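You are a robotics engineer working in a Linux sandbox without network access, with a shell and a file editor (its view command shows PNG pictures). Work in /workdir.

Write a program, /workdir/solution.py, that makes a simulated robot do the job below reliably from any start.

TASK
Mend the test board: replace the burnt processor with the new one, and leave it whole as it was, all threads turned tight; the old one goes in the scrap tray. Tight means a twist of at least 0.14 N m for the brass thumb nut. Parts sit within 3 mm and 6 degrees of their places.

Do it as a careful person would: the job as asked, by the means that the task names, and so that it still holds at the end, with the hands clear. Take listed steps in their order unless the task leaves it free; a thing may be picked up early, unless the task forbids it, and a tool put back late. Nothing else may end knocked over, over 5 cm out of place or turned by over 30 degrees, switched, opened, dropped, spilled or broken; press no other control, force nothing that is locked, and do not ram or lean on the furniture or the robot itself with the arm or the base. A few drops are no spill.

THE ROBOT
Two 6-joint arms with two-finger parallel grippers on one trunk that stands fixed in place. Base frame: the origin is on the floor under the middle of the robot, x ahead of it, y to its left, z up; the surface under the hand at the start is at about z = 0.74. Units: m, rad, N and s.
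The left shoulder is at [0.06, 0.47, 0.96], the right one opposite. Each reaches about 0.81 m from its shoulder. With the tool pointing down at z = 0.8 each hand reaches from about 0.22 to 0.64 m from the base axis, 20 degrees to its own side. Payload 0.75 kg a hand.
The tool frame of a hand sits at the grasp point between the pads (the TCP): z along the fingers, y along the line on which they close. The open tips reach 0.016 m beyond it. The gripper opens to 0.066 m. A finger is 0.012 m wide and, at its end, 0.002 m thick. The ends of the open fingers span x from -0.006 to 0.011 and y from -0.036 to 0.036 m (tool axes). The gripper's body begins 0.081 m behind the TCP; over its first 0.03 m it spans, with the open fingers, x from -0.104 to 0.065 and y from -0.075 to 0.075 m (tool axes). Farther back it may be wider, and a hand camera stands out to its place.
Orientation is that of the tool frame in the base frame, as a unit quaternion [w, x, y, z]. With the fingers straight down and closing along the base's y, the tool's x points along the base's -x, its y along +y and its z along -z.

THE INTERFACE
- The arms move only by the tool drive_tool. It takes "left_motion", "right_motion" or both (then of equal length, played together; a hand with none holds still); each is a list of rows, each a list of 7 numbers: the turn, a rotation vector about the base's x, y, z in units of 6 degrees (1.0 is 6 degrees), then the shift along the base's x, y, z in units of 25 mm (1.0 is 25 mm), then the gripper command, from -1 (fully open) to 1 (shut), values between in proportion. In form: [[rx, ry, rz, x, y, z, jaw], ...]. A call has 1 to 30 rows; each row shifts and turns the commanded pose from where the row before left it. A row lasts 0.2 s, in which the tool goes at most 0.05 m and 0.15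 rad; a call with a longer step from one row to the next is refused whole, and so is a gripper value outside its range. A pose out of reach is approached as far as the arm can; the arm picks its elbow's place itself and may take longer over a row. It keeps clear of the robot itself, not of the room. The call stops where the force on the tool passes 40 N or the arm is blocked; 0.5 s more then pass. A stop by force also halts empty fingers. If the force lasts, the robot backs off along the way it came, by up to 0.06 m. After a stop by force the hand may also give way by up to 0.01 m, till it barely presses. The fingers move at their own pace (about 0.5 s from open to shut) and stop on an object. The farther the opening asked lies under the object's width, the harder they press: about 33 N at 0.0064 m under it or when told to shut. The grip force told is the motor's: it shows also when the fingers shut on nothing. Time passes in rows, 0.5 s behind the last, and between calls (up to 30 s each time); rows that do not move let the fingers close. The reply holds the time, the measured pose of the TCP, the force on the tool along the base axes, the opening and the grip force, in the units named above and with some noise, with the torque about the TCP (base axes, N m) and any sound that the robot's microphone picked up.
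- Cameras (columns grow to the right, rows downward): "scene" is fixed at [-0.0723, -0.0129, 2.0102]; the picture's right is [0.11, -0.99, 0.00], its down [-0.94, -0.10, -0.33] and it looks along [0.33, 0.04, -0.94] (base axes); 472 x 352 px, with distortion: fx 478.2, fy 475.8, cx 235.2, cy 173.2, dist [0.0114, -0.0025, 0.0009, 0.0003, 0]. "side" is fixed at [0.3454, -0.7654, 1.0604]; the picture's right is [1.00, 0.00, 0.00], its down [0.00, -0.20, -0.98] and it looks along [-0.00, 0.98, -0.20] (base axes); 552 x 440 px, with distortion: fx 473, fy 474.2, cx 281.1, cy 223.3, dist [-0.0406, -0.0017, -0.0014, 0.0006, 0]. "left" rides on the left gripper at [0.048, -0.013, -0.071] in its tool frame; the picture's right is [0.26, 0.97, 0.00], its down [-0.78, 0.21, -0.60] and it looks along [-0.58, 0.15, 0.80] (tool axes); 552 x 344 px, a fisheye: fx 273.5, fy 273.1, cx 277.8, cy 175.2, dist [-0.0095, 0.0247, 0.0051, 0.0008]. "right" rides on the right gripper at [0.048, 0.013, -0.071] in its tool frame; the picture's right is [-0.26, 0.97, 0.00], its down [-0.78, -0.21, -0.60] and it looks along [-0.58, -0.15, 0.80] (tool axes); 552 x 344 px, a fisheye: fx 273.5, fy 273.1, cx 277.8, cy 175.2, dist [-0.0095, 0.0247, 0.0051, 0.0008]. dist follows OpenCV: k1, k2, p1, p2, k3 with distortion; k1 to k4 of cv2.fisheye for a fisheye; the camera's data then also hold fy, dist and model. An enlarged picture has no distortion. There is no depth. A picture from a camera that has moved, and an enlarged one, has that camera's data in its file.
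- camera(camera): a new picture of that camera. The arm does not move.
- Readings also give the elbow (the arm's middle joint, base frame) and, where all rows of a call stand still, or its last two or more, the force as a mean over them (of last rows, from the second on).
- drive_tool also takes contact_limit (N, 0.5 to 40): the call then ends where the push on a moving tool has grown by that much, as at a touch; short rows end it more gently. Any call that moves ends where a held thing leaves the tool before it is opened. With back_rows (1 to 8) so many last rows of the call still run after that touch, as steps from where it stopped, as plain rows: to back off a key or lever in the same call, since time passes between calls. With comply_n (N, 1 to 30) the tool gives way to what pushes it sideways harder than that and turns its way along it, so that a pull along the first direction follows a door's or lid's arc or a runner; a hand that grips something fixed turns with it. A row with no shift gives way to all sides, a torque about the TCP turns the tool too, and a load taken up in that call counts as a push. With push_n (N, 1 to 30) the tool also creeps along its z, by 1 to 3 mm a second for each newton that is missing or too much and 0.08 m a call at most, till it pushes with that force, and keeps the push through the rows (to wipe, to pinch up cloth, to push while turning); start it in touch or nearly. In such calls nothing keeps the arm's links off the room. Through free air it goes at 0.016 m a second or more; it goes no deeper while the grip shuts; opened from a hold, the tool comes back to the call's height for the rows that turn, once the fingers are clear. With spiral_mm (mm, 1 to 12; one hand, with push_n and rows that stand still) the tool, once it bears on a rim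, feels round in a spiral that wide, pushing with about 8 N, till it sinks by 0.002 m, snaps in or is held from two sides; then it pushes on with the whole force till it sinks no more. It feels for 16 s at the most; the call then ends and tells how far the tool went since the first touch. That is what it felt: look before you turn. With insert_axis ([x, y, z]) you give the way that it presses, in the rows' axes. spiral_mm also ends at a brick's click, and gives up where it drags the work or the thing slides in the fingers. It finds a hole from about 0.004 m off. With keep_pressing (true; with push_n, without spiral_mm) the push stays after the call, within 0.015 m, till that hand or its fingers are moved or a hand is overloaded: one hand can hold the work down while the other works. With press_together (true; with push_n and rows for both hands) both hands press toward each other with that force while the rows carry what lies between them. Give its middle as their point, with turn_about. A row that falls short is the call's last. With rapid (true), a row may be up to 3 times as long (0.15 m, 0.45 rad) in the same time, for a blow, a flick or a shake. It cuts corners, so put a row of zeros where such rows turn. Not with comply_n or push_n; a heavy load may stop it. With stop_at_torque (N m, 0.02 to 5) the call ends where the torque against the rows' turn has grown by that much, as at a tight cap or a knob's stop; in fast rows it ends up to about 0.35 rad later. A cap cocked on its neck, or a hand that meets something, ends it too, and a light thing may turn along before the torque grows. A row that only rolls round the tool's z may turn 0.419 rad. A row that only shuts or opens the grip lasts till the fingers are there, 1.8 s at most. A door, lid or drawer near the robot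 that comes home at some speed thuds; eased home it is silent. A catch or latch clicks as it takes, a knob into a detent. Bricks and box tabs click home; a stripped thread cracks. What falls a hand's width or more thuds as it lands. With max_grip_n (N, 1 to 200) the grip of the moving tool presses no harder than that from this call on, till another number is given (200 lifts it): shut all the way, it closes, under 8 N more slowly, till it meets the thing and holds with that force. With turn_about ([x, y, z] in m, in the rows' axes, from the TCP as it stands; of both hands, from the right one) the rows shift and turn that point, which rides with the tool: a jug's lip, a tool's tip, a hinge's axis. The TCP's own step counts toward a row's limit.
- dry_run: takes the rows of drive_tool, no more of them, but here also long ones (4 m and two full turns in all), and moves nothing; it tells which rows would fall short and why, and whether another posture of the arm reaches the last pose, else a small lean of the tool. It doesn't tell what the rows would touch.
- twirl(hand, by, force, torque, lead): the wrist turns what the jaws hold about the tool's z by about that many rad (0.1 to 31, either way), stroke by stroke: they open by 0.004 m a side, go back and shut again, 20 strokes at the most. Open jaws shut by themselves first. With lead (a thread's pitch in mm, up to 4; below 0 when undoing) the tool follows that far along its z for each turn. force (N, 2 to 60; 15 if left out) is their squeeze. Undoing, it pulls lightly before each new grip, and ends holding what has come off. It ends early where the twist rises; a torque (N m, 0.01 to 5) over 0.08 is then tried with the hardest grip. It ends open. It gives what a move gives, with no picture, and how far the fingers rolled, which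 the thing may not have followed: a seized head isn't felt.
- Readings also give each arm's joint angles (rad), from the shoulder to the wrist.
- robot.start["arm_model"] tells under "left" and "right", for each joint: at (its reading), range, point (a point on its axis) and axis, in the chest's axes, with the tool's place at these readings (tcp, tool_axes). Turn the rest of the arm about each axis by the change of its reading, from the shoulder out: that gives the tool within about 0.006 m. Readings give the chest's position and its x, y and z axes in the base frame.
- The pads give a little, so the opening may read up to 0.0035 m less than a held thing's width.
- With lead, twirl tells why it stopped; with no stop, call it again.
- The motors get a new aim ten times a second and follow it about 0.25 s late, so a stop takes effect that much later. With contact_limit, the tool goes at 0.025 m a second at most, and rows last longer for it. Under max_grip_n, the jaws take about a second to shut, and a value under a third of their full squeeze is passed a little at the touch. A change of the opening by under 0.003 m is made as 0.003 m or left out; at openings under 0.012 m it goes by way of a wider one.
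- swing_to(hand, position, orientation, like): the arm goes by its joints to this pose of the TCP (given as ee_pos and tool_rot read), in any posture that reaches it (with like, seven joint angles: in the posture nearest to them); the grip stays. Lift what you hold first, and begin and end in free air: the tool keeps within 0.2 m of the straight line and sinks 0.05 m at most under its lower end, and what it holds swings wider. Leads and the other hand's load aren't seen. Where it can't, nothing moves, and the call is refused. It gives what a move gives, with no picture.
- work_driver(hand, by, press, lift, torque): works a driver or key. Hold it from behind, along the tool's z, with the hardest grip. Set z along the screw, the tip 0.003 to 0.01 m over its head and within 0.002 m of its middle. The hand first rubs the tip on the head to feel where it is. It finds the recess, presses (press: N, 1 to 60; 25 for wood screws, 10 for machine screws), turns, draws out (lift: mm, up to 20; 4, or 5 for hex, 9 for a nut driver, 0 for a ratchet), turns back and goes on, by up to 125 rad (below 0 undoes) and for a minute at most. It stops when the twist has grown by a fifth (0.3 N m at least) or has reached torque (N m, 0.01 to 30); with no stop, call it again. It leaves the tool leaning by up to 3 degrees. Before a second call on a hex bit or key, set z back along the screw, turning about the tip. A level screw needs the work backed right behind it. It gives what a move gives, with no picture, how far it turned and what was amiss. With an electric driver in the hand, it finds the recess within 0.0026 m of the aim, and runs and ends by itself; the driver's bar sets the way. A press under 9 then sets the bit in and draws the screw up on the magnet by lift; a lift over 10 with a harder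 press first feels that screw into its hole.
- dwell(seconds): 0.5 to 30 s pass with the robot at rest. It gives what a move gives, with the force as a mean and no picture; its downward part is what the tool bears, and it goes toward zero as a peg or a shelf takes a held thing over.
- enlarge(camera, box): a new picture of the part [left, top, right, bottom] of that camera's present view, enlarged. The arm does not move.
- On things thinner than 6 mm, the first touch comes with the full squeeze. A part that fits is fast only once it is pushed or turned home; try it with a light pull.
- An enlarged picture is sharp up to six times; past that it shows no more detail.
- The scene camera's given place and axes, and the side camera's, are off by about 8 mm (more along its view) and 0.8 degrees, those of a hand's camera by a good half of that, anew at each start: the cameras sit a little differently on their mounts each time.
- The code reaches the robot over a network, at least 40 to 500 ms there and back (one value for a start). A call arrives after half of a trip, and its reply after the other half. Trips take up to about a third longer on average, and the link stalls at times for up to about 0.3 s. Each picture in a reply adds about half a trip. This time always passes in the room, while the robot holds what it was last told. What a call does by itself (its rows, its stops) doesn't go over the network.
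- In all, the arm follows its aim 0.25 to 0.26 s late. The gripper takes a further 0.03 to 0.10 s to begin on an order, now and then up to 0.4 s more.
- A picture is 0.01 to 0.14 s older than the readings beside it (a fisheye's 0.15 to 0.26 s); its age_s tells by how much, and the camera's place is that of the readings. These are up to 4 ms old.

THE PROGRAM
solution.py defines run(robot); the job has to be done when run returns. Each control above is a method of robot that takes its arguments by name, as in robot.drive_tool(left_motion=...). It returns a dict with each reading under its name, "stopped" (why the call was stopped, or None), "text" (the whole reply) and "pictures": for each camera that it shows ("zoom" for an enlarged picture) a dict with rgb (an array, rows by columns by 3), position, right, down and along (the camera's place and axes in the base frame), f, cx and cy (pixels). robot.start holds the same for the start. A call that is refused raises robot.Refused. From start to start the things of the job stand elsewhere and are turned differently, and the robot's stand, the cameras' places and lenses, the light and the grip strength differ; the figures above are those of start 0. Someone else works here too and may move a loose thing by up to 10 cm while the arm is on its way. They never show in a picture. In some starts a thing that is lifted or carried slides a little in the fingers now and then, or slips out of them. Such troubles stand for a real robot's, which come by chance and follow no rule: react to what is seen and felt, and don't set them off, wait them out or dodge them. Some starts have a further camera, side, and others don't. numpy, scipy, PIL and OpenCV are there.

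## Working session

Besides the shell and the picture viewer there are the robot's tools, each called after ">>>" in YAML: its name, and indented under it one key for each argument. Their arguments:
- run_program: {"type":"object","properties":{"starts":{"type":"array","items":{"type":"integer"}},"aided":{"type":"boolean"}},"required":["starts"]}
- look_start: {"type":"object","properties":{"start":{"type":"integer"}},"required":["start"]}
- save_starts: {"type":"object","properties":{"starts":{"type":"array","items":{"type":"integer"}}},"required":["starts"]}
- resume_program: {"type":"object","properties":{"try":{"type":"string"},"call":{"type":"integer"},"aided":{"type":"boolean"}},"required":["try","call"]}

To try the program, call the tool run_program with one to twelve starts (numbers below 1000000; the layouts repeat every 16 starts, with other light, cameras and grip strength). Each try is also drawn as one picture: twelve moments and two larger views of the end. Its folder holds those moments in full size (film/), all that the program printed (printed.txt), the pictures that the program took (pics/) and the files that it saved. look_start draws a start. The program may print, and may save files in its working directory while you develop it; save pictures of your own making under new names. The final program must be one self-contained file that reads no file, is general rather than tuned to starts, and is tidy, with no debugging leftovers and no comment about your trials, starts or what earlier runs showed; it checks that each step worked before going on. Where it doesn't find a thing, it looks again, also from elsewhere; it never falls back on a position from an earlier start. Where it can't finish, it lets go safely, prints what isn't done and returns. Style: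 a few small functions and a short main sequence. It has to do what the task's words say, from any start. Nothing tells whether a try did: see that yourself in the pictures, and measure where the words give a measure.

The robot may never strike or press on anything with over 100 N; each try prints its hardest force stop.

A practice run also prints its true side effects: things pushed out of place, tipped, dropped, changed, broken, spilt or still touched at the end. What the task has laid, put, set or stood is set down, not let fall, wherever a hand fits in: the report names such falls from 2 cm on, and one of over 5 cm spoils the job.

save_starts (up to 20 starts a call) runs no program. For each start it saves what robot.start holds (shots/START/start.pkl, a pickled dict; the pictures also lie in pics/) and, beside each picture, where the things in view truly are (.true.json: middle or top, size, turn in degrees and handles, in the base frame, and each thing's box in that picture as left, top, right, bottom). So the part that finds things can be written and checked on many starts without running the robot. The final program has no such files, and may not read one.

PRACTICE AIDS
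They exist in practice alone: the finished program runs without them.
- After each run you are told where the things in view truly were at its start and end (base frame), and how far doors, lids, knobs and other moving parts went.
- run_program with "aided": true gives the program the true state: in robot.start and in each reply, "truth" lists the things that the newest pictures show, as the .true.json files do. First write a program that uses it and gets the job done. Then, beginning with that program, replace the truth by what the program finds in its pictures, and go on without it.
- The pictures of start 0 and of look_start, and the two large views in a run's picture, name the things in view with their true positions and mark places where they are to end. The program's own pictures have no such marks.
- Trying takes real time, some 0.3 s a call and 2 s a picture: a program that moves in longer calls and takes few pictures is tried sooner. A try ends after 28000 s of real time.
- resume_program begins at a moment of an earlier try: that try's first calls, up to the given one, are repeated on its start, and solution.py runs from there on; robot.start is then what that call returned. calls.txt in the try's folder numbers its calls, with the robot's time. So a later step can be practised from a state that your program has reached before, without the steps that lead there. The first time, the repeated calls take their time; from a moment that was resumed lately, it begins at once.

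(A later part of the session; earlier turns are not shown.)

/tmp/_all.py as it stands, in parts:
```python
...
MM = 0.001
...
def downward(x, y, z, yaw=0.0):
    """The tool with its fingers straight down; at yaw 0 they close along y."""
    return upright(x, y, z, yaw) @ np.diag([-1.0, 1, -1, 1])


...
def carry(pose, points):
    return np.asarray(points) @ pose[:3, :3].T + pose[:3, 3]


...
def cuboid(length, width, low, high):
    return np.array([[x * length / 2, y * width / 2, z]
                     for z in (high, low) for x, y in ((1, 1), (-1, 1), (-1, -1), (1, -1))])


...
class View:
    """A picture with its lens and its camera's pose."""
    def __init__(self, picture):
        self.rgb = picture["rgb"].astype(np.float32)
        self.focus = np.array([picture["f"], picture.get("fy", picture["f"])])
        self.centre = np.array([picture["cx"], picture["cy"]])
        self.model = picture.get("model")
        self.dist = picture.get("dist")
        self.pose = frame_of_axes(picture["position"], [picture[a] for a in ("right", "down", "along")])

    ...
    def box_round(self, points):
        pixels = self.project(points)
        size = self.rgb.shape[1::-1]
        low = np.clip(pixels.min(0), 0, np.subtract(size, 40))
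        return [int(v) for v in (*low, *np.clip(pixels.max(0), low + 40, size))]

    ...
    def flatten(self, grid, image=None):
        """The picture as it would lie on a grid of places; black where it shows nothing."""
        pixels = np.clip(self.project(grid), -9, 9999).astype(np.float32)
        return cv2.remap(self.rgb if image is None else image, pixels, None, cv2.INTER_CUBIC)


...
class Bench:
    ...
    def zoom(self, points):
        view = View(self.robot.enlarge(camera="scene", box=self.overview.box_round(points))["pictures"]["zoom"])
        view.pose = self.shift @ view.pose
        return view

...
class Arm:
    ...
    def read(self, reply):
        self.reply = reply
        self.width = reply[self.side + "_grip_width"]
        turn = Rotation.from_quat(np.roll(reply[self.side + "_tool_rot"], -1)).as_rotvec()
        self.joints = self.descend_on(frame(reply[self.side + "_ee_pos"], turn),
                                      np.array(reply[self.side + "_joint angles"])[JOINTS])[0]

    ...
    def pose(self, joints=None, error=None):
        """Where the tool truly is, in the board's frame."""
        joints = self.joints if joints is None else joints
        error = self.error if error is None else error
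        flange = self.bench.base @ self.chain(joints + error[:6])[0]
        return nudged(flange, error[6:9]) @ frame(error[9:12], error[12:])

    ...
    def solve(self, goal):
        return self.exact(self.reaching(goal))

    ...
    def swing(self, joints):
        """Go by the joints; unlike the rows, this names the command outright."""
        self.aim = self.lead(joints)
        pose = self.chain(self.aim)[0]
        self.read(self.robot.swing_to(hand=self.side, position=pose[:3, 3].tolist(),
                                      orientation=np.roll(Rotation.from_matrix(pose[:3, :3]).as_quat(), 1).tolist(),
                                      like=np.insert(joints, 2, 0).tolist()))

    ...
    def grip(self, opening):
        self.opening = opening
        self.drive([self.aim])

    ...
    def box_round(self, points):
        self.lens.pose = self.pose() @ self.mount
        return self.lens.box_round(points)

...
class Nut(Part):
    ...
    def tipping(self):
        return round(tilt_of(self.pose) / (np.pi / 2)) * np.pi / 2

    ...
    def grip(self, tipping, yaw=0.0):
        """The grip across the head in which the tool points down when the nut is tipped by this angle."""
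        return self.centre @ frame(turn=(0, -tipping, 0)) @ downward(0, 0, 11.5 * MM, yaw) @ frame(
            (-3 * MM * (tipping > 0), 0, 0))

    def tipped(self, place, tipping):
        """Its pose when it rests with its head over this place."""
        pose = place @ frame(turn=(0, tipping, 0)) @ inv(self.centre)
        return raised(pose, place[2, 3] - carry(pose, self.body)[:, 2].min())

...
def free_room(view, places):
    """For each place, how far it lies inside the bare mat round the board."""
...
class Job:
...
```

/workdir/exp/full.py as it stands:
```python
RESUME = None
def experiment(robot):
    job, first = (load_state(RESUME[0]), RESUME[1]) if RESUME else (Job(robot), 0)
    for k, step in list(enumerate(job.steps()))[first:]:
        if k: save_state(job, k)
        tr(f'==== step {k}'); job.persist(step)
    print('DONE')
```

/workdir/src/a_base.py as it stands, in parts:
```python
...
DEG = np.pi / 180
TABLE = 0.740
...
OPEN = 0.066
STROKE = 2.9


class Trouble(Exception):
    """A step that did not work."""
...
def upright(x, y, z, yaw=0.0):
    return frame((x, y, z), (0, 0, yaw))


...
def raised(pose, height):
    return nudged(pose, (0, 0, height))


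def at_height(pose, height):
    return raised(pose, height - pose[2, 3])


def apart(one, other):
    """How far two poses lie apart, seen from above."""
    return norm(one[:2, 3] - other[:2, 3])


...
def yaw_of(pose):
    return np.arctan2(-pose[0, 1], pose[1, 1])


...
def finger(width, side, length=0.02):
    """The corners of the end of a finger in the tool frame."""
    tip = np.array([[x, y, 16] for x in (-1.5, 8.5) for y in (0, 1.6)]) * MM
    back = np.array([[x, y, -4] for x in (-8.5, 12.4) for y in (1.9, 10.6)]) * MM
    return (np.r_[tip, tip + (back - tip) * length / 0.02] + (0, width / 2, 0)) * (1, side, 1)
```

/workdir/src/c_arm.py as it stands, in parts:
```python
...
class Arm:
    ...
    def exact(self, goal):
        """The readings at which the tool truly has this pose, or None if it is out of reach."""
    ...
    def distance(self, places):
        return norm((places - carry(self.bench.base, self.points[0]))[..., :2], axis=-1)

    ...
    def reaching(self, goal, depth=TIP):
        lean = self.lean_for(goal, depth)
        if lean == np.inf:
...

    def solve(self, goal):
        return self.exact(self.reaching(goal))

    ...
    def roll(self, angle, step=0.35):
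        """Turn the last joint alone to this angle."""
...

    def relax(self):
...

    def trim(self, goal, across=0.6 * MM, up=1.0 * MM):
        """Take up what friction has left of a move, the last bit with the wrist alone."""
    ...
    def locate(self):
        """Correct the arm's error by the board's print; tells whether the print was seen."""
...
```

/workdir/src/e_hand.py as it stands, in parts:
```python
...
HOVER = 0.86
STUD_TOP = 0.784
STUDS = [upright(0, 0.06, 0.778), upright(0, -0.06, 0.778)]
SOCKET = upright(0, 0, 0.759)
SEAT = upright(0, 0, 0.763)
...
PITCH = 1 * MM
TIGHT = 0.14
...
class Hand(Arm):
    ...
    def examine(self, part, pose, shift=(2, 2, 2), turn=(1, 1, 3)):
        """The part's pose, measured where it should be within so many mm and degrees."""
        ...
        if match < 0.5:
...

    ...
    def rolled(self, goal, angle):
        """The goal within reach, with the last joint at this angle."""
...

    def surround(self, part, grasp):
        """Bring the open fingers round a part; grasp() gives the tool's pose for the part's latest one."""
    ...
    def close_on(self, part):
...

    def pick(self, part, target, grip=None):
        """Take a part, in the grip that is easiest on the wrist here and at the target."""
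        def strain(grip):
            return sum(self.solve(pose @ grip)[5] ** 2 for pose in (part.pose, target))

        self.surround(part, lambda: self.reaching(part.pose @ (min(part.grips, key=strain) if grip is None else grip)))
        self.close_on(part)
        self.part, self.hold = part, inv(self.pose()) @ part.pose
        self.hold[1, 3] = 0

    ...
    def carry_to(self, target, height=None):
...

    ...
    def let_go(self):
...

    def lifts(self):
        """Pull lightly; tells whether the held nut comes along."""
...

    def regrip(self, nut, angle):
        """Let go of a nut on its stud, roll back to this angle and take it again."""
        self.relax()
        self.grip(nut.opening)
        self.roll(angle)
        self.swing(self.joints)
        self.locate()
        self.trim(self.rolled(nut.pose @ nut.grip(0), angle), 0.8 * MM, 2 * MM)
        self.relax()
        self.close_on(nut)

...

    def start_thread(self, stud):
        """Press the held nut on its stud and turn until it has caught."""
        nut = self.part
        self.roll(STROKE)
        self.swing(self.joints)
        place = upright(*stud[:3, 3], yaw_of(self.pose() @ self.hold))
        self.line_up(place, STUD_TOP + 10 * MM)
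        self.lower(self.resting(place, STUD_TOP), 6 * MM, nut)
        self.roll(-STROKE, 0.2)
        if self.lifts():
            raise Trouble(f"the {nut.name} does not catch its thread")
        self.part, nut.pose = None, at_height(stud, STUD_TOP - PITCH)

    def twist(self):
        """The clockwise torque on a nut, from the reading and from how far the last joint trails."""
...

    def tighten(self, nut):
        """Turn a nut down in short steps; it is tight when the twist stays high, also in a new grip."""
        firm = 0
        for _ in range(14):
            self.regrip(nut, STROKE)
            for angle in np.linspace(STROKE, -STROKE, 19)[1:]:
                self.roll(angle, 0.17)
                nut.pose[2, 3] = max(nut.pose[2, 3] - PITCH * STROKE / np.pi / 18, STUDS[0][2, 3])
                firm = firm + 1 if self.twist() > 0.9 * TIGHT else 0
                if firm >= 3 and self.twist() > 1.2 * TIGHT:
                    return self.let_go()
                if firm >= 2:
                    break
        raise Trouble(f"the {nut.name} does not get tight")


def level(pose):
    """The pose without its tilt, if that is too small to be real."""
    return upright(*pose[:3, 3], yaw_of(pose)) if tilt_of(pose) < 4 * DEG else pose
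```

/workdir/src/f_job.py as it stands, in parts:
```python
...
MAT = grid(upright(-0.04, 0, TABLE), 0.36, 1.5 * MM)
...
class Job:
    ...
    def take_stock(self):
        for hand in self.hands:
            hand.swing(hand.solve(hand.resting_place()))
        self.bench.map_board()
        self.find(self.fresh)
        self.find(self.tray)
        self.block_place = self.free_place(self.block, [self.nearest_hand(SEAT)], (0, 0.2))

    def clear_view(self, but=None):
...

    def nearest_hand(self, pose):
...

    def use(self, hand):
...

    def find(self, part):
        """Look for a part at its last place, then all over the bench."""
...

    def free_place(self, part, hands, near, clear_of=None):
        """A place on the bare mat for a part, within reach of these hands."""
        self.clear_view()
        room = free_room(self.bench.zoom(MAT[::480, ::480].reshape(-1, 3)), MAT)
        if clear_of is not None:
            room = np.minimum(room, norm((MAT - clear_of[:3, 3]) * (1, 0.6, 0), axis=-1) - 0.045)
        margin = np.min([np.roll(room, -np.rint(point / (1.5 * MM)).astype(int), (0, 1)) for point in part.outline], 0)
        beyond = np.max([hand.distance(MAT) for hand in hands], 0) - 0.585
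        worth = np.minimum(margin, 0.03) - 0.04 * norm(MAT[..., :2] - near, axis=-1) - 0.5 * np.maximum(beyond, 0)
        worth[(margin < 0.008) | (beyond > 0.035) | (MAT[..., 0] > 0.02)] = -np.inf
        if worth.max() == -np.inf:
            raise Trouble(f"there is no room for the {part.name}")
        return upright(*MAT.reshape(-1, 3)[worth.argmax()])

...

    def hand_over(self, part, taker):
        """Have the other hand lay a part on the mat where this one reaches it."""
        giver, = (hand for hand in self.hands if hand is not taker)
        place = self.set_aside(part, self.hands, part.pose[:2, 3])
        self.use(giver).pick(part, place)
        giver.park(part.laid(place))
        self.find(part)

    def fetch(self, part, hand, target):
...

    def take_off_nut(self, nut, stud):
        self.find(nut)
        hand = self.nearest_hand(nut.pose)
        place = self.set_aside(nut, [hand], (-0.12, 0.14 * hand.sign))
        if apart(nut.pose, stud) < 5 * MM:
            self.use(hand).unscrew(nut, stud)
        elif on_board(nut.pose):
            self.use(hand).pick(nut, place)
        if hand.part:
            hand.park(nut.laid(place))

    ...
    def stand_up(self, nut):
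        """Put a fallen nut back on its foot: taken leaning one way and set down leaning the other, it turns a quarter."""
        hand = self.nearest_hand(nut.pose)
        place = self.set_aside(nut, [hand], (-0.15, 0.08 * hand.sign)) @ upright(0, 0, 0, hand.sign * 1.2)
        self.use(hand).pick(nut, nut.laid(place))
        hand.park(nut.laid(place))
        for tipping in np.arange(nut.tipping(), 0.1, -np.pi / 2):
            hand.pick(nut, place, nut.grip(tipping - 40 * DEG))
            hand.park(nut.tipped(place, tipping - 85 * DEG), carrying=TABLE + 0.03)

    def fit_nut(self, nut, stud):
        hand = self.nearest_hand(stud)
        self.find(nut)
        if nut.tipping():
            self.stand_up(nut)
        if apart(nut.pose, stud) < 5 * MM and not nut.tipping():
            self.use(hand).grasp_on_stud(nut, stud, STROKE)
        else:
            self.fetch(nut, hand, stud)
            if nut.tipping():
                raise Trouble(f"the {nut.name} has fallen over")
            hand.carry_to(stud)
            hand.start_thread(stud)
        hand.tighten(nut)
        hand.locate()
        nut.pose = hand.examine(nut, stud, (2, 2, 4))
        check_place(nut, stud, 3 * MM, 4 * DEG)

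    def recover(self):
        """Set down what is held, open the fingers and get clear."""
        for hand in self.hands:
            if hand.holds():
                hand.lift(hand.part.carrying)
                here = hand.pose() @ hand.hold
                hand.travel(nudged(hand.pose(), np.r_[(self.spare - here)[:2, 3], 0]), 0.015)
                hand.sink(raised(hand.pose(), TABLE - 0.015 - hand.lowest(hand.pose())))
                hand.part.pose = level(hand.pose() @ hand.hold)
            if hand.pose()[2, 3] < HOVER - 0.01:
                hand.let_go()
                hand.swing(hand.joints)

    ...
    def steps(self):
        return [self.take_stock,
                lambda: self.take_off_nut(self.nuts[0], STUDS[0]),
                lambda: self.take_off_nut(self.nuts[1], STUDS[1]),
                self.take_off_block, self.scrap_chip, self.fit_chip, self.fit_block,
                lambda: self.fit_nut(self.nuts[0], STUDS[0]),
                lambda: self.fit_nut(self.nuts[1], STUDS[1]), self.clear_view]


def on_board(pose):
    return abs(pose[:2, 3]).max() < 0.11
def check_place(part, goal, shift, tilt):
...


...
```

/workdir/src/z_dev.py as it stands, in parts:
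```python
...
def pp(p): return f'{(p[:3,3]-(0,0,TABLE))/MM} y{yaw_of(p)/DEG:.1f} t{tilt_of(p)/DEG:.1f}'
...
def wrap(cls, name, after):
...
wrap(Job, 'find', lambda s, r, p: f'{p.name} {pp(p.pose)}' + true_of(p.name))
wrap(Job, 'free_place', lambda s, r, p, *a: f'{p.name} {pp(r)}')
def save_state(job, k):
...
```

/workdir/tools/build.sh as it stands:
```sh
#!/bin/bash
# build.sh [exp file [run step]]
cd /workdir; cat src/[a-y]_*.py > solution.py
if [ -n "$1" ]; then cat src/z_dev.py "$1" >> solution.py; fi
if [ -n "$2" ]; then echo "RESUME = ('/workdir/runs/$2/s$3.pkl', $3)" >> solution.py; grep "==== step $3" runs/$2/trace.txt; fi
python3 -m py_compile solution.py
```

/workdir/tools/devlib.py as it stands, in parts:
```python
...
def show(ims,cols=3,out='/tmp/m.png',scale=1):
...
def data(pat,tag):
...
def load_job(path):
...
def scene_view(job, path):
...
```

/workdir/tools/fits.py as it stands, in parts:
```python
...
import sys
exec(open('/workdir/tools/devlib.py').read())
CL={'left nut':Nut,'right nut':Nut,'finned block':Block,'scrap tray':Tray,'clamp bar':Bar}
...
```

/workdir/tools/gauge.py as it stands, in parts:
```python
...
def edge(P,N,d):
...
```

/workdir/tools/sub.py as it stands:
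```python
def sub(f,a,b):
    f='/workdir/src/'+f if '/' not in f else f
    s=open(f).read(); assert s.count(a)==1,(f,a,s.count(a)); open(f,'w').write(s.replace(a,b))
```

View /tmp/m.png

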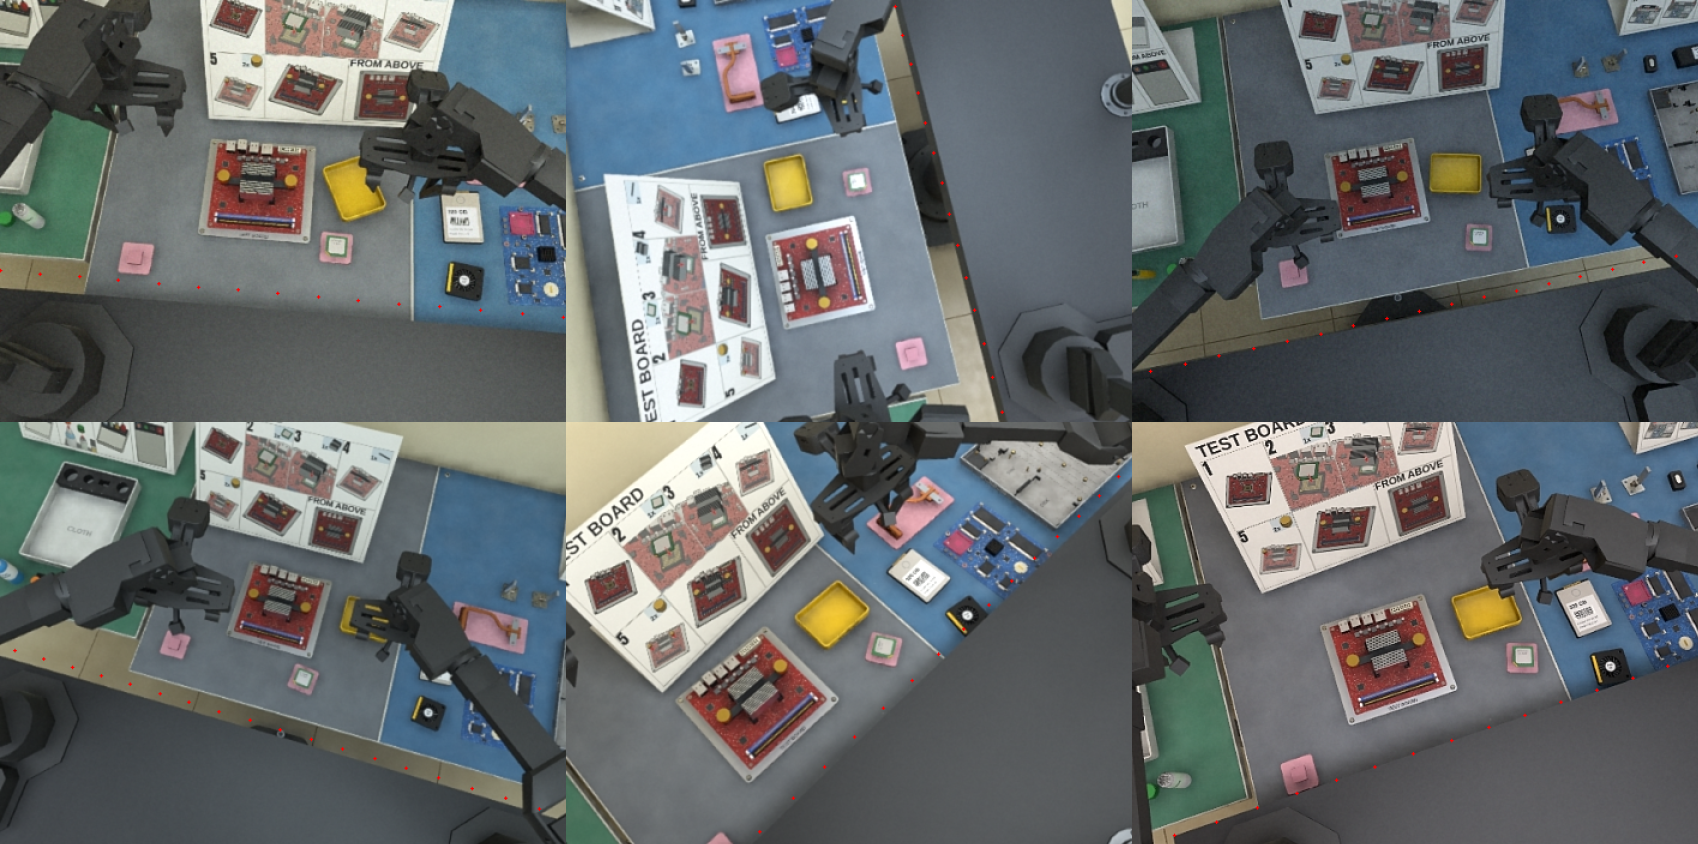

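```bash
cd /workdir
cat > exp/geom.py <<'E'
def experiment(robot):
    job = Job(robot); h = job.hands[1]; D = []
    job.hands[0].swing(job.hands[0].solve(downward(0.2, 0.75, 1.1)))
    for yaw, op in ((0, .035), (np.pi/2, .035), (np.pi/2, .066)):
        h.swing(h.solve(downward(0.44, -0.2, 0.9, yaw))); h.grip(op)
        v = View(robot.camera(camera='side')['pictures']['side'])
        z = View(robot.enlarge(camera='side', box=v.box_round(carry(h.pose(), cuboid(.26, .26, -.22, .03))))['pictures']['zoom'])
        D.append(dict(tag='g', view={**z.__dict__}, pose=h.pose()))
    pickle.dump(dict(D=D, truth=None), open('data.pkl', 'wb'))
E
tools/build.sh exp/geom.py
```

```text
(no output)
```

>>> run_program:
  starts: [0]
  aided: true

```text
start 0: the program ran to its end; ended at 12 s after 13 calls; force stops 0; side effects: none; picture: runs/037_start0/film.png
truly, at the start (base frame, m): new processor middle [0.267, 0.008, 0.755], turned -86.0 degrees; finned aluminium block middle [0.412, 0.112, 0.78], turned -90.0 degrees; black clamp bar middle [0.412, 0.112, 0.773], turned -90.0 degrees; brass thumb nut middle [0.412, 0.172, 0.788], turned -90.0 degrees; brass thumb nut middle [0.412, 0.052, 0.788], turned -90.0 degrees; rig scrap top [0.437, -0.088, 0.744], turned -90.0 degrees; pink chip rest middle [0.262, 0.317, 0.746], turned -90.0 degrees; pink chip rest middle [0.267, 0.008, 0.746], turned -86.0 degrees; scrap tray middle [0.437, -0.088, 0.751], turned -90.0 degrees; swab tube middle [0.315, 0.507, 0.781], turned -90.0 degrees; black blower middle [0.267, -0.265, 0.745], turned -98.0 degrees; disk caddy middle [0.387, -0.263, 0.745], turned -87.0 degrees; test board leaflet middle [0.689, 0.059, 0.873], turned -72.0 degrees; green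 swab lid middle [0.315, 0.563, 0.748], turned -90.0 degrees; yellow dusting brush middle [0.315, 0.62, 0.785], turned -90.0 degrees
truly, at the end (base frame, m): new processor middle [0.267, 0.008, 0.755], turned -86.0 degrees; finned aluminium block middle [0.412, 0.112, 0.78], turned -90.0 degrees; black clamp bar middle [0.412, 0.112, 0.773], turned -90.0 degrees; brass thumb nut middle [0.412, 0.172, 0.788], turned -90.0 degrees; brass thumb nut middle [0.412, 0.052, 0.788], turned -90.0 degrees; rig scrap top [0.437, -0.088, 0.744], turned -90.0 degrees; disk caddy middle [0.387, -0.263, 0.745], turned -87.0 degrees; scrap tray middle [0.437, -0.088, 0.751], turned -90.0 degrees; copper heat pipe middle [0.497, -0.358, 0.753], turned -90.0 degrees; pink cooler rest middle [0.497, -0.36, 0.748], turned -90.0 degrees; black blower middle [0.267, -0.265, 0.745], turned -98.0 degrees; left lid hinge middle [0.597, -0.395, 0.766], turned -95.0 degrees; blue main board middle [0.327, -0.41, 0.748], turned -88.0 degrees; pink chip rest middle [0.267, 0.008, 0.746], turned -86.0 degrees; blue spray bottle middle [0.315, 0.735, 0.793], turned -90.0 degrees; right lid hinge middle [0.597, -0.465, 0.766], turned -85.0 degrees
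```

```bash
cd /workdir && python3 - <<'E'
exec(open('/workdir/tools/devlib.py').read())
ims=[]
for k,e in enumerate(data('037*','g')):
    P=e['pose']; u=np.arange(-130,131,.5)*MM; w=np.arange(-230,40,.5)*MM
    G=np.zeros((len(w),len(u),3)); G[...,2]=w[:,None]; G[...,0 if k==0 else 1]=u[None]
    im=np.ascontiguousarray(np.clip(e['view'].flatten(carry(P,G))*1.6,0,255).astype(np.uint8))
    for a in range(-120,121,20): cv2.line(im,(int((a+130)*2),0),(int((a+130)*2),600),(255,0,0) if a==0 else (0,120,255),1); cv2.putText(im,str(a),(int((a+130)*2)-12,535),0,.35,(200,0,0))
    for a in range(-220,41,20): cv2.line(im,(0,int((a+230)*2)),(600,int((a+230)*2)),(255,0,0) if a==0 else (0,120,255),1); cv2.putText(im,str(a),(0,int((a+230)*2)),0,.35,(200,0,0))
    ims.append(im)
show(ims,3)
E
```

```text
(no output)
```

View /tmp/m.png

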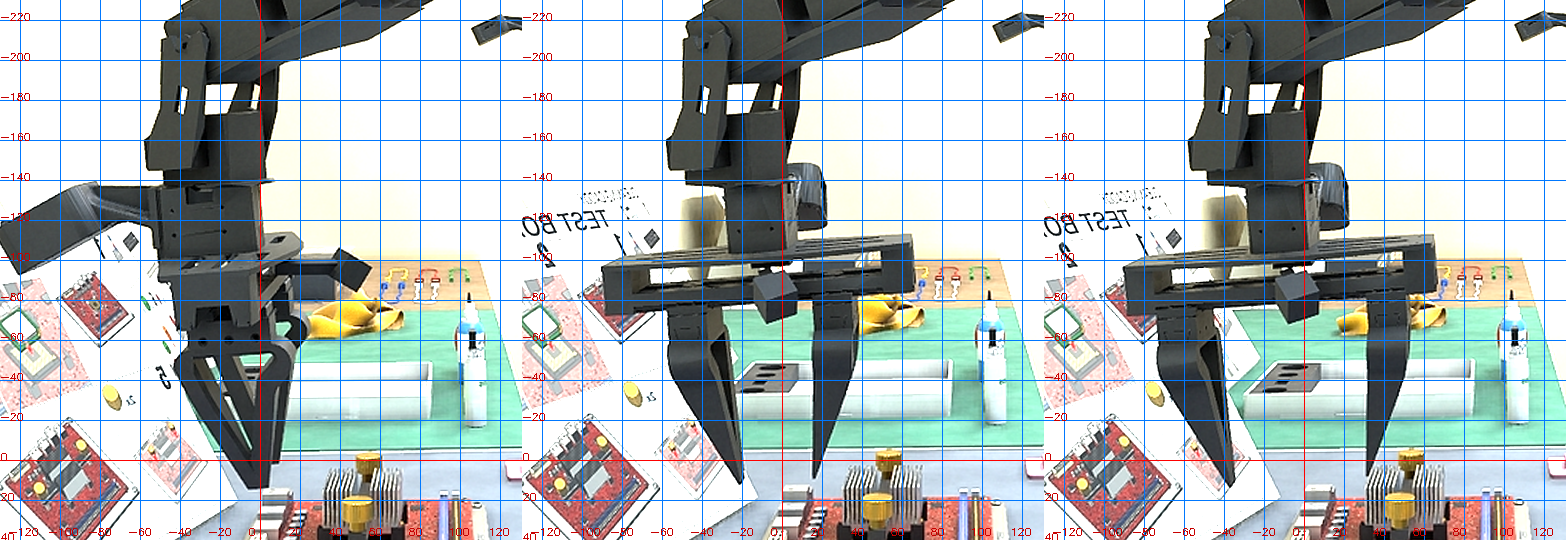

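```bash
cd /workdir && python3 - <<'E'
import json,glob
for s in range(16):
    T={}
    for f in glob.glob(f'shots/{s}/pics/*.true.json'):
        j=json.load(open(f)); j=j['things'] if isinstance(j,dict) and 'things' in j else j
        for t in j:
            if isinstance(t,dict) and 'centre' in t: T[(t['name'],round(t['centre'][1],2))]=t
    print(s,*[f"{t['name'][:8]}({t['centre'][0]:.3f},{t['centre'][1]:.3f},{t['yaw']+90:.0f})" for (n,_),t in sorted(T.items()) if n in('new processor','finned aluminium block','scrap tray','pink chip rest')])
E
```

```text
0 finned a(0.412,0.112,0) new proc(0.267,0.008,4) pink chi(0.267,0.008,4) pink chi(0.262,0.317,0) scrap tr(0.437,-0.088,0)
1 finned a(0.412,0.212,0) new proc(0.310,0.062,-1) pink chi(0.310,0.062,-1) pink chi(0.262,0.417,0) scrap tr(0.424,0.036,114)
2 finned a(0.462,0.212,0) new proc(0.342,0.041,-3) pink chi(0.342,0.041,-3) pink chi(0.312,0.417,0) scrap tr(0.487,0.012,0)
3 finned a(0.412,0.112,0) new proc(0.273,-0.030,29) pink chi(0.273,-0.030,29) pink chi(0.262,0.317,0) scrap tr(0.437,-0.088,0)
4 finned a(0.412,0.112,0) new proc(0.299,-0.094,-9) pink chi(0.299,-0.094,-9) pink chi(0.262,0.317,0) scrap tr(0.417,-0.092,251)
5 finned a(0.412,0.112,0) new proc(0.303,-0.056,21) pink chi(0.303,-0.056,21) pink chi(0.262,0.317,0) scrap tr(0.408,-0.061,7)
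6 finned a(0.462,-0.038,0) new proc(0.311,-0.234,-14) pink chi(0.311,-0.234,-14) pink chi(0.312,0.167,0) scrap tr(0.457,-0.213,-13)
7 finned a(0.462,0.162,0) new proc(0.284,0.050,10) pink chi(0.284,0.050,10) pink chi(0.312,0.367,0) scrap tr(0.471,-0.030,10)
8 finned a(0.412,0.162,0) new proc(0.294,0.010,-10) pink chi(0.294,0.010,-10) pink chi(0.262,0.367,0) scrap tr(0.437,-0.038,0)
9 finned a(0.412,0.112,0) new proc(0.297,-0.040,-2) pink chi(0.297,-0.040,-2) pink chi(0.262,0.317,0) scrap tr(0.424,-0.088,34)
10 finned a(0.462,0.062,0) new proc(0.315,-0.034,-6) pink chi(0.315,-0.034,-6) pink chi(0.312,0.267,0) scrap tr(0.487,-0.138,0)
11 finned a(0.462,0.062,0) new proc(0.302,0.016,9) pink chi(0.302,0.016,9) pink chi(0.312,0.267,0) scrap tr(0.487,-0.138,0)
12 finned a(0.412,0.112,0) new proc(0.323,-0.138,-29) pink chi(0.323,-0.138,-29) pink chi(0.262,0.317,0) scrap tr(0.437,-0.088,0)
13 finned a(0.362,0.212,0) new proc(0.278,-0.009,31) pink chi(0.278,-0.009,31) pink chi(0.212,0.417,0) scrap tr(0.387,0.012,0)
14 finned a(0.412,0.112,0) new proc(0.293,-0.105,34) pink chi(0.293,-0.105,34) pink chi(0.262,0.317,0) scrap tr(0.437,-0.088,0)
15 finned a(0.362,0.212,0) new proc(0.283,-0.020,-20) pink chi(0.283,-0.020,-20) pink chi(0.212,0.417,0) scrap tr(0.387,0.012,0)
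```

```bash
cd /workdir && python3 - <<'E'
exec(open('/workdir/tools/sub.py').read())
sub('a_base.py','''STROKE = 2.9
''','''STROKE = 2.9
PLATFORM_FRONT, PLATFORM_TOP = 0.172, 0.832
''')
sub('a_base.py','''    return (np.r_[tip, tip + (back - tip) * length / 0.02] + (0, width / 2, 0)) * (1, side, 1)
''','''    return (np.r_[tip, tip + (back - tip) * length / 0.02] + (0, width / 2, 0)) * (1, side, 1)


def gripper(width):
    """Points on the outer edges of the gripper in the tool frame: fingers, rail, motor, camera and its box."""
    half = width / 2 / MM
    edges = [[(x, half + 2, 16), (4 * x, half + 27, -55), (3 * x, 76, -80), (3 * x, 76, -100), (4 * x, 30, -200)]
             for x in (-7, 7)] + [[(50, 25, -70), (66, 25, -85), (25, 25, -105)],
                                  [(-60, 20, -118), (-97, 20, -98), (-110, 20, -120)]]
    points = np.concatenate([np.linspace(a, b, 6) for edge in edges for a, b in zip(edge, edge[1:])])
    return np.r_[points, points * (1, -1, 1)] * MM
''')
sub('c_arm.py','''    def solve(self, goal):
''','''    def clearance(self, pose, width):
        """How far the gripper stays from the platform on which the arms stand."""
        x, _, z = carry(inv(self.bench.base) @ pose, gripper(width)).T
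        return np.maximum(x - PLATFORM_FRONT, z - PLATFORM_TOP).min()

    def solve(self, goal):
''')
s=open('src/e_hand.py').read()
a=s.index('    def regrip(self'); b=s.index('    def start_thread(')
s=s[:a]+'''    def reach_for(self, nut, stud, angle):
        """Bring the open fingers round a nut on its stud, with the last joint at this angle."""
        self.surround(nut, lambda: self.rolled(at_height(stud, nut.pose[2, 3]) @ nut.grip(0), angle))
        nut.pose = at_height(stud, nut.pose[2, 3])

    def regrip(self, nut, angle):
        """Let go of a nut on its stud, roll back to this angle, measure its height and take it again."""
        self.relax()
        self.grip(nut.opening)
        self.roll(angle)
        self.swing(self.joints)
        self.locate()
        nut.pose = raised(nut.pose, 0.4 * (self.examine(nut, nut.pose, (0.2, 0.2, 4), (0.5, 0.5, 1)) - nut.pose)[2, 3])
        self.trim(self.rolled(nut.pose @ nut.grip(0), angle), 0.8 * MM, 2 * MM)
        self.relax()
        self.close_on(nut)

    def turn(self, nut, angle):
        nut.pose = raised(nut.pose, PITCH * (angle - self.joints[5]) / 2 / np.pi)
        self.roll(angle, 0.17)

    def unscrew(self, nut):
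        for _ in range(14):
            self.regrip(nut, -STROKE)
            self.turn(nut, STROKE)
            hold = inv(self.pose()) @ nut.pose
            if self.lifts():
                self.part, self.hold = nut, hold
                return
        raise Trouble(f"the {nut.name} does not come off")

'''+s[b:]
a=s.index('    def tighten(self'); b=s.index('def level(')
s=s[:a]+'''    def screw_down(self, nut, floor=0.0):
        """Turn a nut down to this height, or until it is tight: the twist stays high, also in a new grip."""
        firm = 0
        for _ in range(14):
            self.regrip(nut, STROKE)
            for angle in np.linspace(STROKE, -STROKE, 19 if nut.pose[2, 3] < BAR_TOP + 2 * MM else 5)[1:]:
                self.turn(nut, angle)
                firm = firm + 1 if self.twist() > 0.9 * TIGHT else 0
                if nut.pose[2, 3] < floor or firm >= 3 and self.twist() > 1.2 * TIGHT:
                    return self.let_go()
                if firm >= 2:
                    break
        raise Trouble(f"the {nut.name} does not get tight")


'''+s[b:]
open('src/e_hand.py','w').write(s)
sub('e_hand.py','''STUD_TOP = 0.784
STUDS = [upright(0, 0.06, 0.778), upright(0, -0.06, 0.778)]''','''BAR_TOP = 0.778
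STUD_TOP = 0.784
STUDS = [upright(0, 0.06, BAR_TOP), upright(0, -0.06, BAR_TOP)]''')
sub('e_hand.py','''        """Take a part, in the grip that is easiest on the wrist here and at the target."""
        def strain(grip):
            return sum(self.solve(pose @ grip)[5] ** 2 for pose in (part.pose, target))
''','''        """Take a part, in the grip that is easiest on the wrist and clear of the platform here and at the target."""
        def strain(grip):
            poses = [self.reaching(pose @ grip) for pose in (part.pose, target)]
            return sum(self.exact(pose)[5] ** 2 + max(10 - self.clearance(pose, part.opening) / MM, 0) for pose in poses)
''')
s=open('src/f_job.py').read()
a=s.index('    def free_place(self'); b=s.index('    def hand_over(')
s=s[:a]+'''    def survey(self):
        """How much bare mat there is round each place."""
        self.clear_view()
        room = free_room(self.bench.zoom(MAT[::480, ::480].reshape(-1, 3)), MAT)
        return np.where(MAT[..., 0] < 0.1, room, 0)

    def best_place(self, room, outline, hands, near, front=0.07):
        """The place where all points of an outline lie on bare mat, within reach of these hands, and its worth."""
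        margin = np.min([np.roll(room, -np.rint(point / (1.5 * MM)).astype(int), (0, 1)) for point in outline], 0)
        beyond = np.max([hand.distance(MAT) for hand in hands], 0) - 0.585
        worth = np.minimum(margin, 0.03) - 0.04 * norm(MAT[..., :2] - near, axis=-1) - 0.5 * np.maximum(beyond, 0)
        worth[(margin < 0.008) | (beyond > 0.035) | (MAT[..., 0] > 0.02)] = -np.inf
        worth[carry(inv(self.bench.base), MAT)[..., 0] < PLATFORM_FRONT + front] = -np.inf
        return upright(*MAT.reshape(-1, 3)[worth.argmax()]), worth.max()

    def set_aside(self, part, hands, near):
        """Choose where a part goes to wait, or when something goes wrong; nuts leave room for the block."""
        room = self.survey()
        if isinstance(part, Nut):
            room = np.minimum(room, norm((MAT - self.block_place[:3, 3]) * (1, 0.6, 0), axis=-1) - 0.045)
        self.spare, worth = self.best_place(room, part.outline, hands, near)
        if worth == -np.inf:
            raise Trouble(f"there is no room for the {part.name}")
        return self.spare

    def turning_place(self, nut, hand):
        """A place and a yaw at which the hand can lean both ways over a nut."""
        room, options = self.survey(), []
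        for yaw in np.arange(-180, 180, 15) * DEG:
            outline = carry(upright(0, 0, 0, yaw), np.outer([0.14, 0.1, 0, -0.04, -0.08], (1, 0, 0)))[:, :2]
            for near in ((-0.12, -0.15), (-0.12, 0), (-0.12, 0.15), (0, 0.2)):
                place, worth = self.best_place(room, outline, [hand], near, front=0.12)
                options.append((worth, place @ upright(0, 0, 0, yaw)))
        for worth, place in sorted(options, key=lambda option: -option[0]):
            poses = [nut.tipped(place, tipping) @ nut.grip(50 * DEG) for tipping in np.radians([90, 70, 45, 25, 5])]
            joints = [hand.exact(pose) for pose in poses]
            if worth > -np.inf and all(q is not None and abs(q[5]) < 2.85 and q[2] < 2.7 for q in joints) and all(
                    hand.clearance(pose, nut.opening) > 0.012 for pose in poses):
                return place
        raise Trouble(f"there is no room to turn the {nut.name} over")

'''+s[b:]
a=s.index('    def fit_nut(self'); b=s.index('    def recover(')
s=s[:a]+'''    def fit_nut(self, nut, stud):
        """Run a nut down to just over the bar: tightened alone, it would tip the bar and the block."""
        hand = self.nearest_hand(stud)
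        self.find(nut)
        if nut.tipping():
            self.stand_up(nut)
        if apart(nut.pose, stud) < 5 * MM:
            self.use(hand).reach_for(nut, stud, STROKE)
            hand.unscrew(nut)
        else:
            self.fetch(nut, hand, stud)
            if nut.tipping():
                raise Trouble(f"the {nut.name} has fallen over")
        hand.carry_to(stud)
        hand.start_thread(stud)
        hand.screw_down(nut, BAR_TOP + 0.5 * MM)
        self.check_nut(hand, nut, stud)

    def tighten_nut(self, nut, stud):
        hand = self.use(self.nearest_hand(stud))
        hand.reach_for(nut, stud, STROKE)
        hand.screw_down(nut)
        self.check_nut(hand, nut, stud)

    def check_nut(self, hand, nut, stud):
        hand.locate()
        nut.pose = hand.examine(nut, stud, (0.5, 0.5, 4))
        check_place(nut, stud, 2.8 * MM, 5 * DEG)

'''+s[b:]
open('src/f_job.py','w').write(s)
sub('f_job.py','''        self.block_place = self.free_place(self.block, [self.nearest_hand(SEAT)], (0, 0.2))''','''        self.block_place = self.set_aside(self.block, [self.nearest_hand(SEAT)], (0, 0.2))''')
sub('f_job.py','''            self.use(hand).unscrew(nut, stud)
        elif''','''            self.use(hand).reach_for(nut, stud, -STROKE)
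            hand.unscrew(nut)
        elif''')
sub('f_job.py','''        place = self.set_aside(nut, [hand], (-0.15, 0.08 * hand.sign)) @ upright(0, 0, 0, hand.sign * 1.2)
''','''        place = self.spare = self.turning_place(nut, hand)
''')
sub('f_job.py','''                lambda: self.fit_nut(self.nuts[1], STUDS[1]), self.clear_view]''','''                lambda: self.fit_nut(self.nuts[1], STUDS[1]),
                lambda: self.tighten_nut(self.nuts[1], STUDS[1]),
                lambda: self.tighten_nut(self.nuts[0], STUDS[0]),
                lambda: self.tighten_nut(self.nuts[1], STUDS[1]), self.clear_view]''')
sub('z_dev.py',"wrap(Job, 'free_place', lambda s, r, p, *a: f'{p.name} {pp(r)}')","wrap(Job, 'set_aside', lambda s, r, p, *a: f'{p.name} {pp(r)}')\nwrap(Job, 'turning_place', lambda s, r, *a: f'{pp(r)}')\nwrap(Hand, 'regrip', lambda s, r, n, a: f'z{(n.pose[2,3]-TABLE)/MM:.2f}')")
E
cat > /tmp/t1.py <<'E'
exec(open('/workdir/tools/devlib.py').read())
import time
job=load_job('runs/036_start0/s7.pkl')
fs=sorted(glob.glob('runs/036_start0/pics/*zoom.png')); print(fs[:6])
v=scene_view(job,fs[2]); room=free_room(v,MAT); job.survey=lambda: np.where(MAT[...,0]<.1,room,0)
for h in job.hands: h.sign=1 if h.side=='left' else -1
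nut=job.nuts[0]
for h in job.hands:
    t=time.time(); p=job.turning_place(nut,h); print(p[:3,3],yaw_of(p)/DEG,time.time()-t)
    for tp in (90,5):
        P=nut.tipped(p,tp*DEG)@nut.grip(50*DEG); G=carry(P,gripper(.036)); G=G[G[:,2]<.79]; print(h.exact(P),h.clearance(P,.036),(G[np.argsort(G[:,2])][:,:]-p[:3,3])[-3:])
show([v.flatten(MAT),room*4000])
E
python3 /tmp/t1.py
```

```text
['runs/036_start0/pics/1000_zoom.png', 'runs/036_start0/pics/1007_zoom.png', 'runs/036_start0/pics/1012_zoom.png', 'runs/036_start0/pics/1013_zoom.png', 'runs/036_start0/pics/1019_zoom.png', 'runs/036_start0/pics/1058_zoom.png']Traceback (most recent call last):
  File "/tmp/t1.py", line 5, in <module>
    v=scene_view(job,fs[2]); room=free_room(v,MAT); job.survey=lambda: np.where(MAT[...,0]<.1,room,0)
                                  ~~~~~~~~~^^^^^^^
  File "/tmp/_all.py", line 850, in free_room
    mat = cv2.morphologyEx((labels == np.bincount(beside[beside > 0]).argmax()).astype(np.uint8),
                                      ~~~~~~~~~~~~~~~~~~~~~~~~~~~~~~~~~~~~~~^^
ValueError: attempt to get argmax of an empty sequence
```

```bash
cd /workdir && cat > /tmp/t1.py <<'E'
exec(open('/workdir/tools/devlib.py').read())
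import time
job=load_job('runs/036_start0/s7.pkl')
fs=[f for f in sorted(glob.glob('runs/036_start0/pics/*zoom.png')) if json.load(open(f.replace('.png','.json')))['position'][2]>1.5]
fs=[f for f in fs if json.load(open(f.replace('.png','.json')))['f']<900]; print(fs[:3])
v=scene_view(job,fs[0]); room=free_room(v,MAT); job.survey=lambda: np.where(MAT[...,0]<.1,room,0)
for h in job.hands: h.sign=1 if h.side=='left' else -1
nut=job.nuts[0]
for tp in (90,5):
    P=nut.tipped(upright(0,0,TABLE),tp*DEG)@nut.grip(50*DEG); G=carry(P,gripper(.036)); G=G[(G[:,2]<.80)&(abs(G[:,0])>.04)]; print(((G[np.argsort(G[:,2])]-(0,0,TABLE))/MM)[:8:2])
for h in job.hands:
  try:
    t=time.time(); p=job.turning_place(nut,h); print(p[:3,3],yaw_of(p)/DEG,time.time()-t)
    for tp in (90,5):
        P=nut.tipped(p,tp*DEG)@nut.grip(50*DEG); print(h.exact(P),h.clearance(P,.036))
  except Trouble as e: print(e)
show([v.flatten(MAT),room*4000])
E
python3 /tmp/t1.py
```

```text
['runs/036_start0/pics/466_zoom.png', 'runs/036_start0/pics/486_zoom.png', 'runs/036_start0/pics/618_zoom.png']
[[ 41.8   35.    25.41]
 [146.99  20.    30.35]
 [146.99 -20.    30.35]
 [151.81 -20.    32.05]]
[[ -51.69   40.     37.2 ]
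 [-112.78   25.     38.61]
 [-112.78  -25.     38.61]
 [-108.4    25.     38.75]]
[-0.03  0.21  0.74] -29.999999999999996 1.6453092098236084
[ 0.44  0.9   1.36 -0.05  1.63 -0.13] 0.1978412940322043
[ 0.33  0.44  2.57 -0.21 -0.62 -0.02] 0.05479959439873361
[-0.01 -0.27  0.74] -180.0 2.1408917903900146
[ 0.98  0.61  2.03 -1.46  0.57 -0.85] 0.058410373875174504
[ 0.56  1.17  0.8   0.4   1.85 -2.61] 0.21924691829419396
```

```bash
cd /workdir && python3 - <<'E'
exec(open('/workdir/tools/sub.py').read())
sub('f_job.py',"[0.14, 0.1, 0, -0.04, -0.08]","[0.15, 0.05, 0, -0.05, -0.11]")
sub('f_job.py',"abs(q[5]) < 2.85 and q[2] < 2.7 for","abs(q[5]) < 2.85 and q[2] < 2.7 and q[4] > 0.4 for")
E
python3 /tmp/t1.py; tools/build.sh exp/full.py 031_start0 7
```

```text
['runs/036_start0/pics/466_zoom.png', 'runs/036_start0/pics/486_zoom.png', 'runs/036_start0/pics/618_zoom.png']
[[ 41.8   35.    25.41]
 [146.99  20.    30.35]
 [146.99 -20.    30.35]
 [151.81 -20.    32.05]]
[[ -51.69   40.     37.2 ]
 [-112.78   25.     38.61]
 [-112.78  -25.     38.61]
 [-108.4    25.     38.75]]
[-0.    0.17  0.74] -150.0 1.7011730670928955
[ 0.82  0.58  2.09 -1.22  0.77 -0.8 ] 0.07883203298003472
[ 0.23  0.9   1.37  0.52  1.55 -2.65] 0.21812056630380988
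[-0.07 -0.17  0.74] 119.99999999999999 1.7566466331481934
[ 1.19  1.1   0.94 -0.53  1.59 -0.78] 0.052654093376329286
[ 0.67  0.77  1.67  1.07  0.92 -2.21] 0.12154688979882755
 412 ==== step 7
```

View /tmp/m.png

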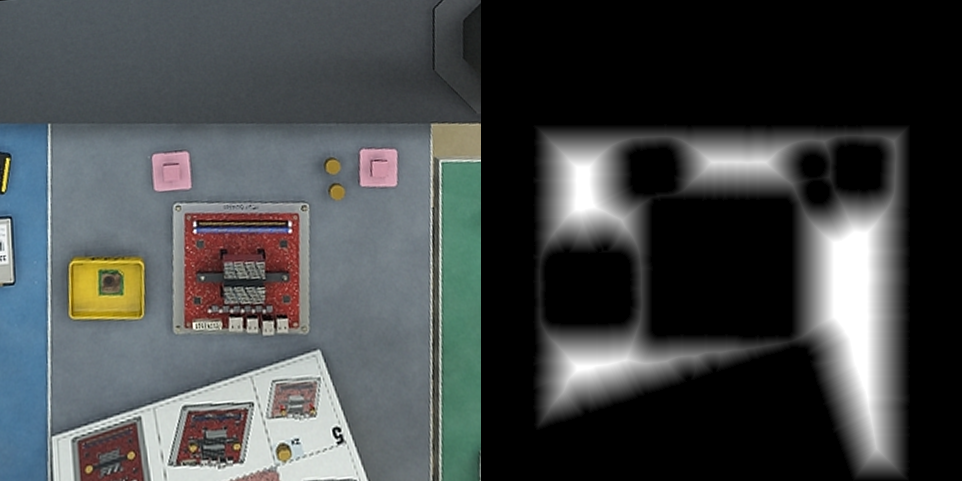

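```bash
cd /workdir && python3 - <<'E'
exec(open('/workdir/tools/sub.py').read())
s=open('src/f_job.py').read()
a=s.index('        for worth, place in sorted(options'); b=s.index('        raise Trouble(f"there is no room to turn')
s=s[:a]+'''        for worth, place in sorted(options, key=lambda option: -option[0]):
            if worth > -np.inf and all(hand.at_ease(nut.tipped(place, tipping) @ nut.grip(50 * DEG), nut.opening)
                                       for tipping in np.radians([90, 70, 45, 25, 5])):
                return place
'''+s[b:]
open('src/f_job.py','w').write(s)
sub('c_arm.py','''    def solve(self, goal):
''','''    def at_ease(self, pose, width):
        """Whether a pose is clear of the platform and the board, and the wrist is neither straight nor at its stop."""
        joints, points = self.exact(pose), carry(pose, gripper(width))
        return (joints is not None and joints[2] < 2.7 and joints[4] > 0.4 and abs(joints[5]) < STROKE
                and self.clearance(pose, width) > 0.012 and (points[abs(points[:, :2]).max(1) < 0.09, 2] > 0.815).all())

    def solve(self, goal):
''')
E
python3 /tmp/t1.py | tail -6; tools/build.sh exp/full.py 031_start0 7
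```

```text
[-0.04  0.19  0.74] -165.0 1.6029675006866455
[ 0.82  0.47  2.39 -1.7   0.65 -0.5 ] 0.02456372947649149
[ 0.26  0.84  1.51  0.38  1.56 -2.84] 0.1799199015419113
[-0.08 -0.23  0.74] -14.999999999999998 1.600294828414917
[0.65 0.9  1.35 0.55 1.39 0.68] 0.14506983408400637
[ 1.25  0.68  1.87 -1.1   0.91  2.36] 0.023408901087464296
 412 ==== step 7
```

>>> resume_program:
  try: "031_start0"
  call: 412
  aided: true

```text
start 0: the program ran to its end; ended at 719 s after 141 calls; force stops 0; side effects: none; picture: runs/038_start0/film.png
truly, at the start (base frame, m): new processor middle [0.267, 0.008, 0.755], turned -86.0 degrees; finned aluminium block middle [0.412, 0.112, 0.78], turned -90.0 degrees; black clamp bar middle [0.412, 0.112, 0.773], turned -90.0 degrees; brass thumb nut middle [0.412, 0.172, 0.788], turned -90.0 degrees; brass thumb nut middle [0.412, 0.052, 0.788], turned -90.0 degrees; rig scrap top [0.437, -0.088, 0.744], turned -90.0 degrees; pink chip rest middle [0.262, 0.317, 0.746], turned -90.0 degrees; pink chip rest middle [0.267, 0.008, 0.746], turned -86.0 degrees; scrap tray middle [0.437, -0.088, 0.751], turned -90.0 degrees; swab tube middle [0.315, 0.507, 0.781], turned -90.0 degrees; black blower middle [0.267, -0.265, 0.745], turned -98.0 degrees; disk caddy middle [0.387, -0.263, 0.745], turned -87.0 degrees; test board leaflet middle [0.689, 0.059, 0.873], turned -72.0 degrees; green swab lid middle [0.315, 0.563, 0.748], turned -90.0 degrees; yellow dusting brush middle [0.315, 0.62, 0.785], turned -90.0 degrees
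truly, at the end (base frame, m): finned aluminium block middle [0.412, 0.112, 0.78], turned -90.0 degrees; black clamp bar middle [0.413, 0.111, 0.774], turned -90.0 degrees; brass thumb nut middle [0.352, 0.3, 0.75], turned -69.0 degrees; brass thumb nut middle [0.256, 0.246, 0.75], turned 76.0 degrees; burnt processor middle [0.433, -0.082, 0.746], turned -90.0 degrees; rig scrap top [0.437, -0.088, 0.744], turned -90.0 degrees; pink chip rest middle [0.262, 0.317, 0.746], turned -90.0 degrees; swab tube middle [0.315, 0.507, 0.781], turned -90.0 degrees; green swab lid middle [0.315, 0.563, 0.748], turned -90.0 degrees; blue main board middle [0.327, -0.41, 0.748], turned -88.0 degrees; pink chip rest middle [0.267, 0.008, 0.746], turned -86.0 degrees; yellow dusting brush middle [0.315, 0.62, 0.785], turned -90.0 degrees; pink cooler rest middle [0.497, -0.36, 0.748], turned -90.0 degrees; black blower middle [0.267, -0.265, 0.745], turned -98.0 degrees; disk caddy middle [0.387, -0.263, 0.745], turned -87.0 degrees; copper heat pipe middle [0.497, -0.358, 0.753], turned -90.0 degrees
Trouble: the left nut is not as it should be
Trouble: there is no room to turn the left nut over
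Trouble: there is no room to turn the left nut over
Trouble: the left nut is not at its last place
Trouble: the left nut is not at its last place
FAILED Trouble('the left nut is not at its last place')
```

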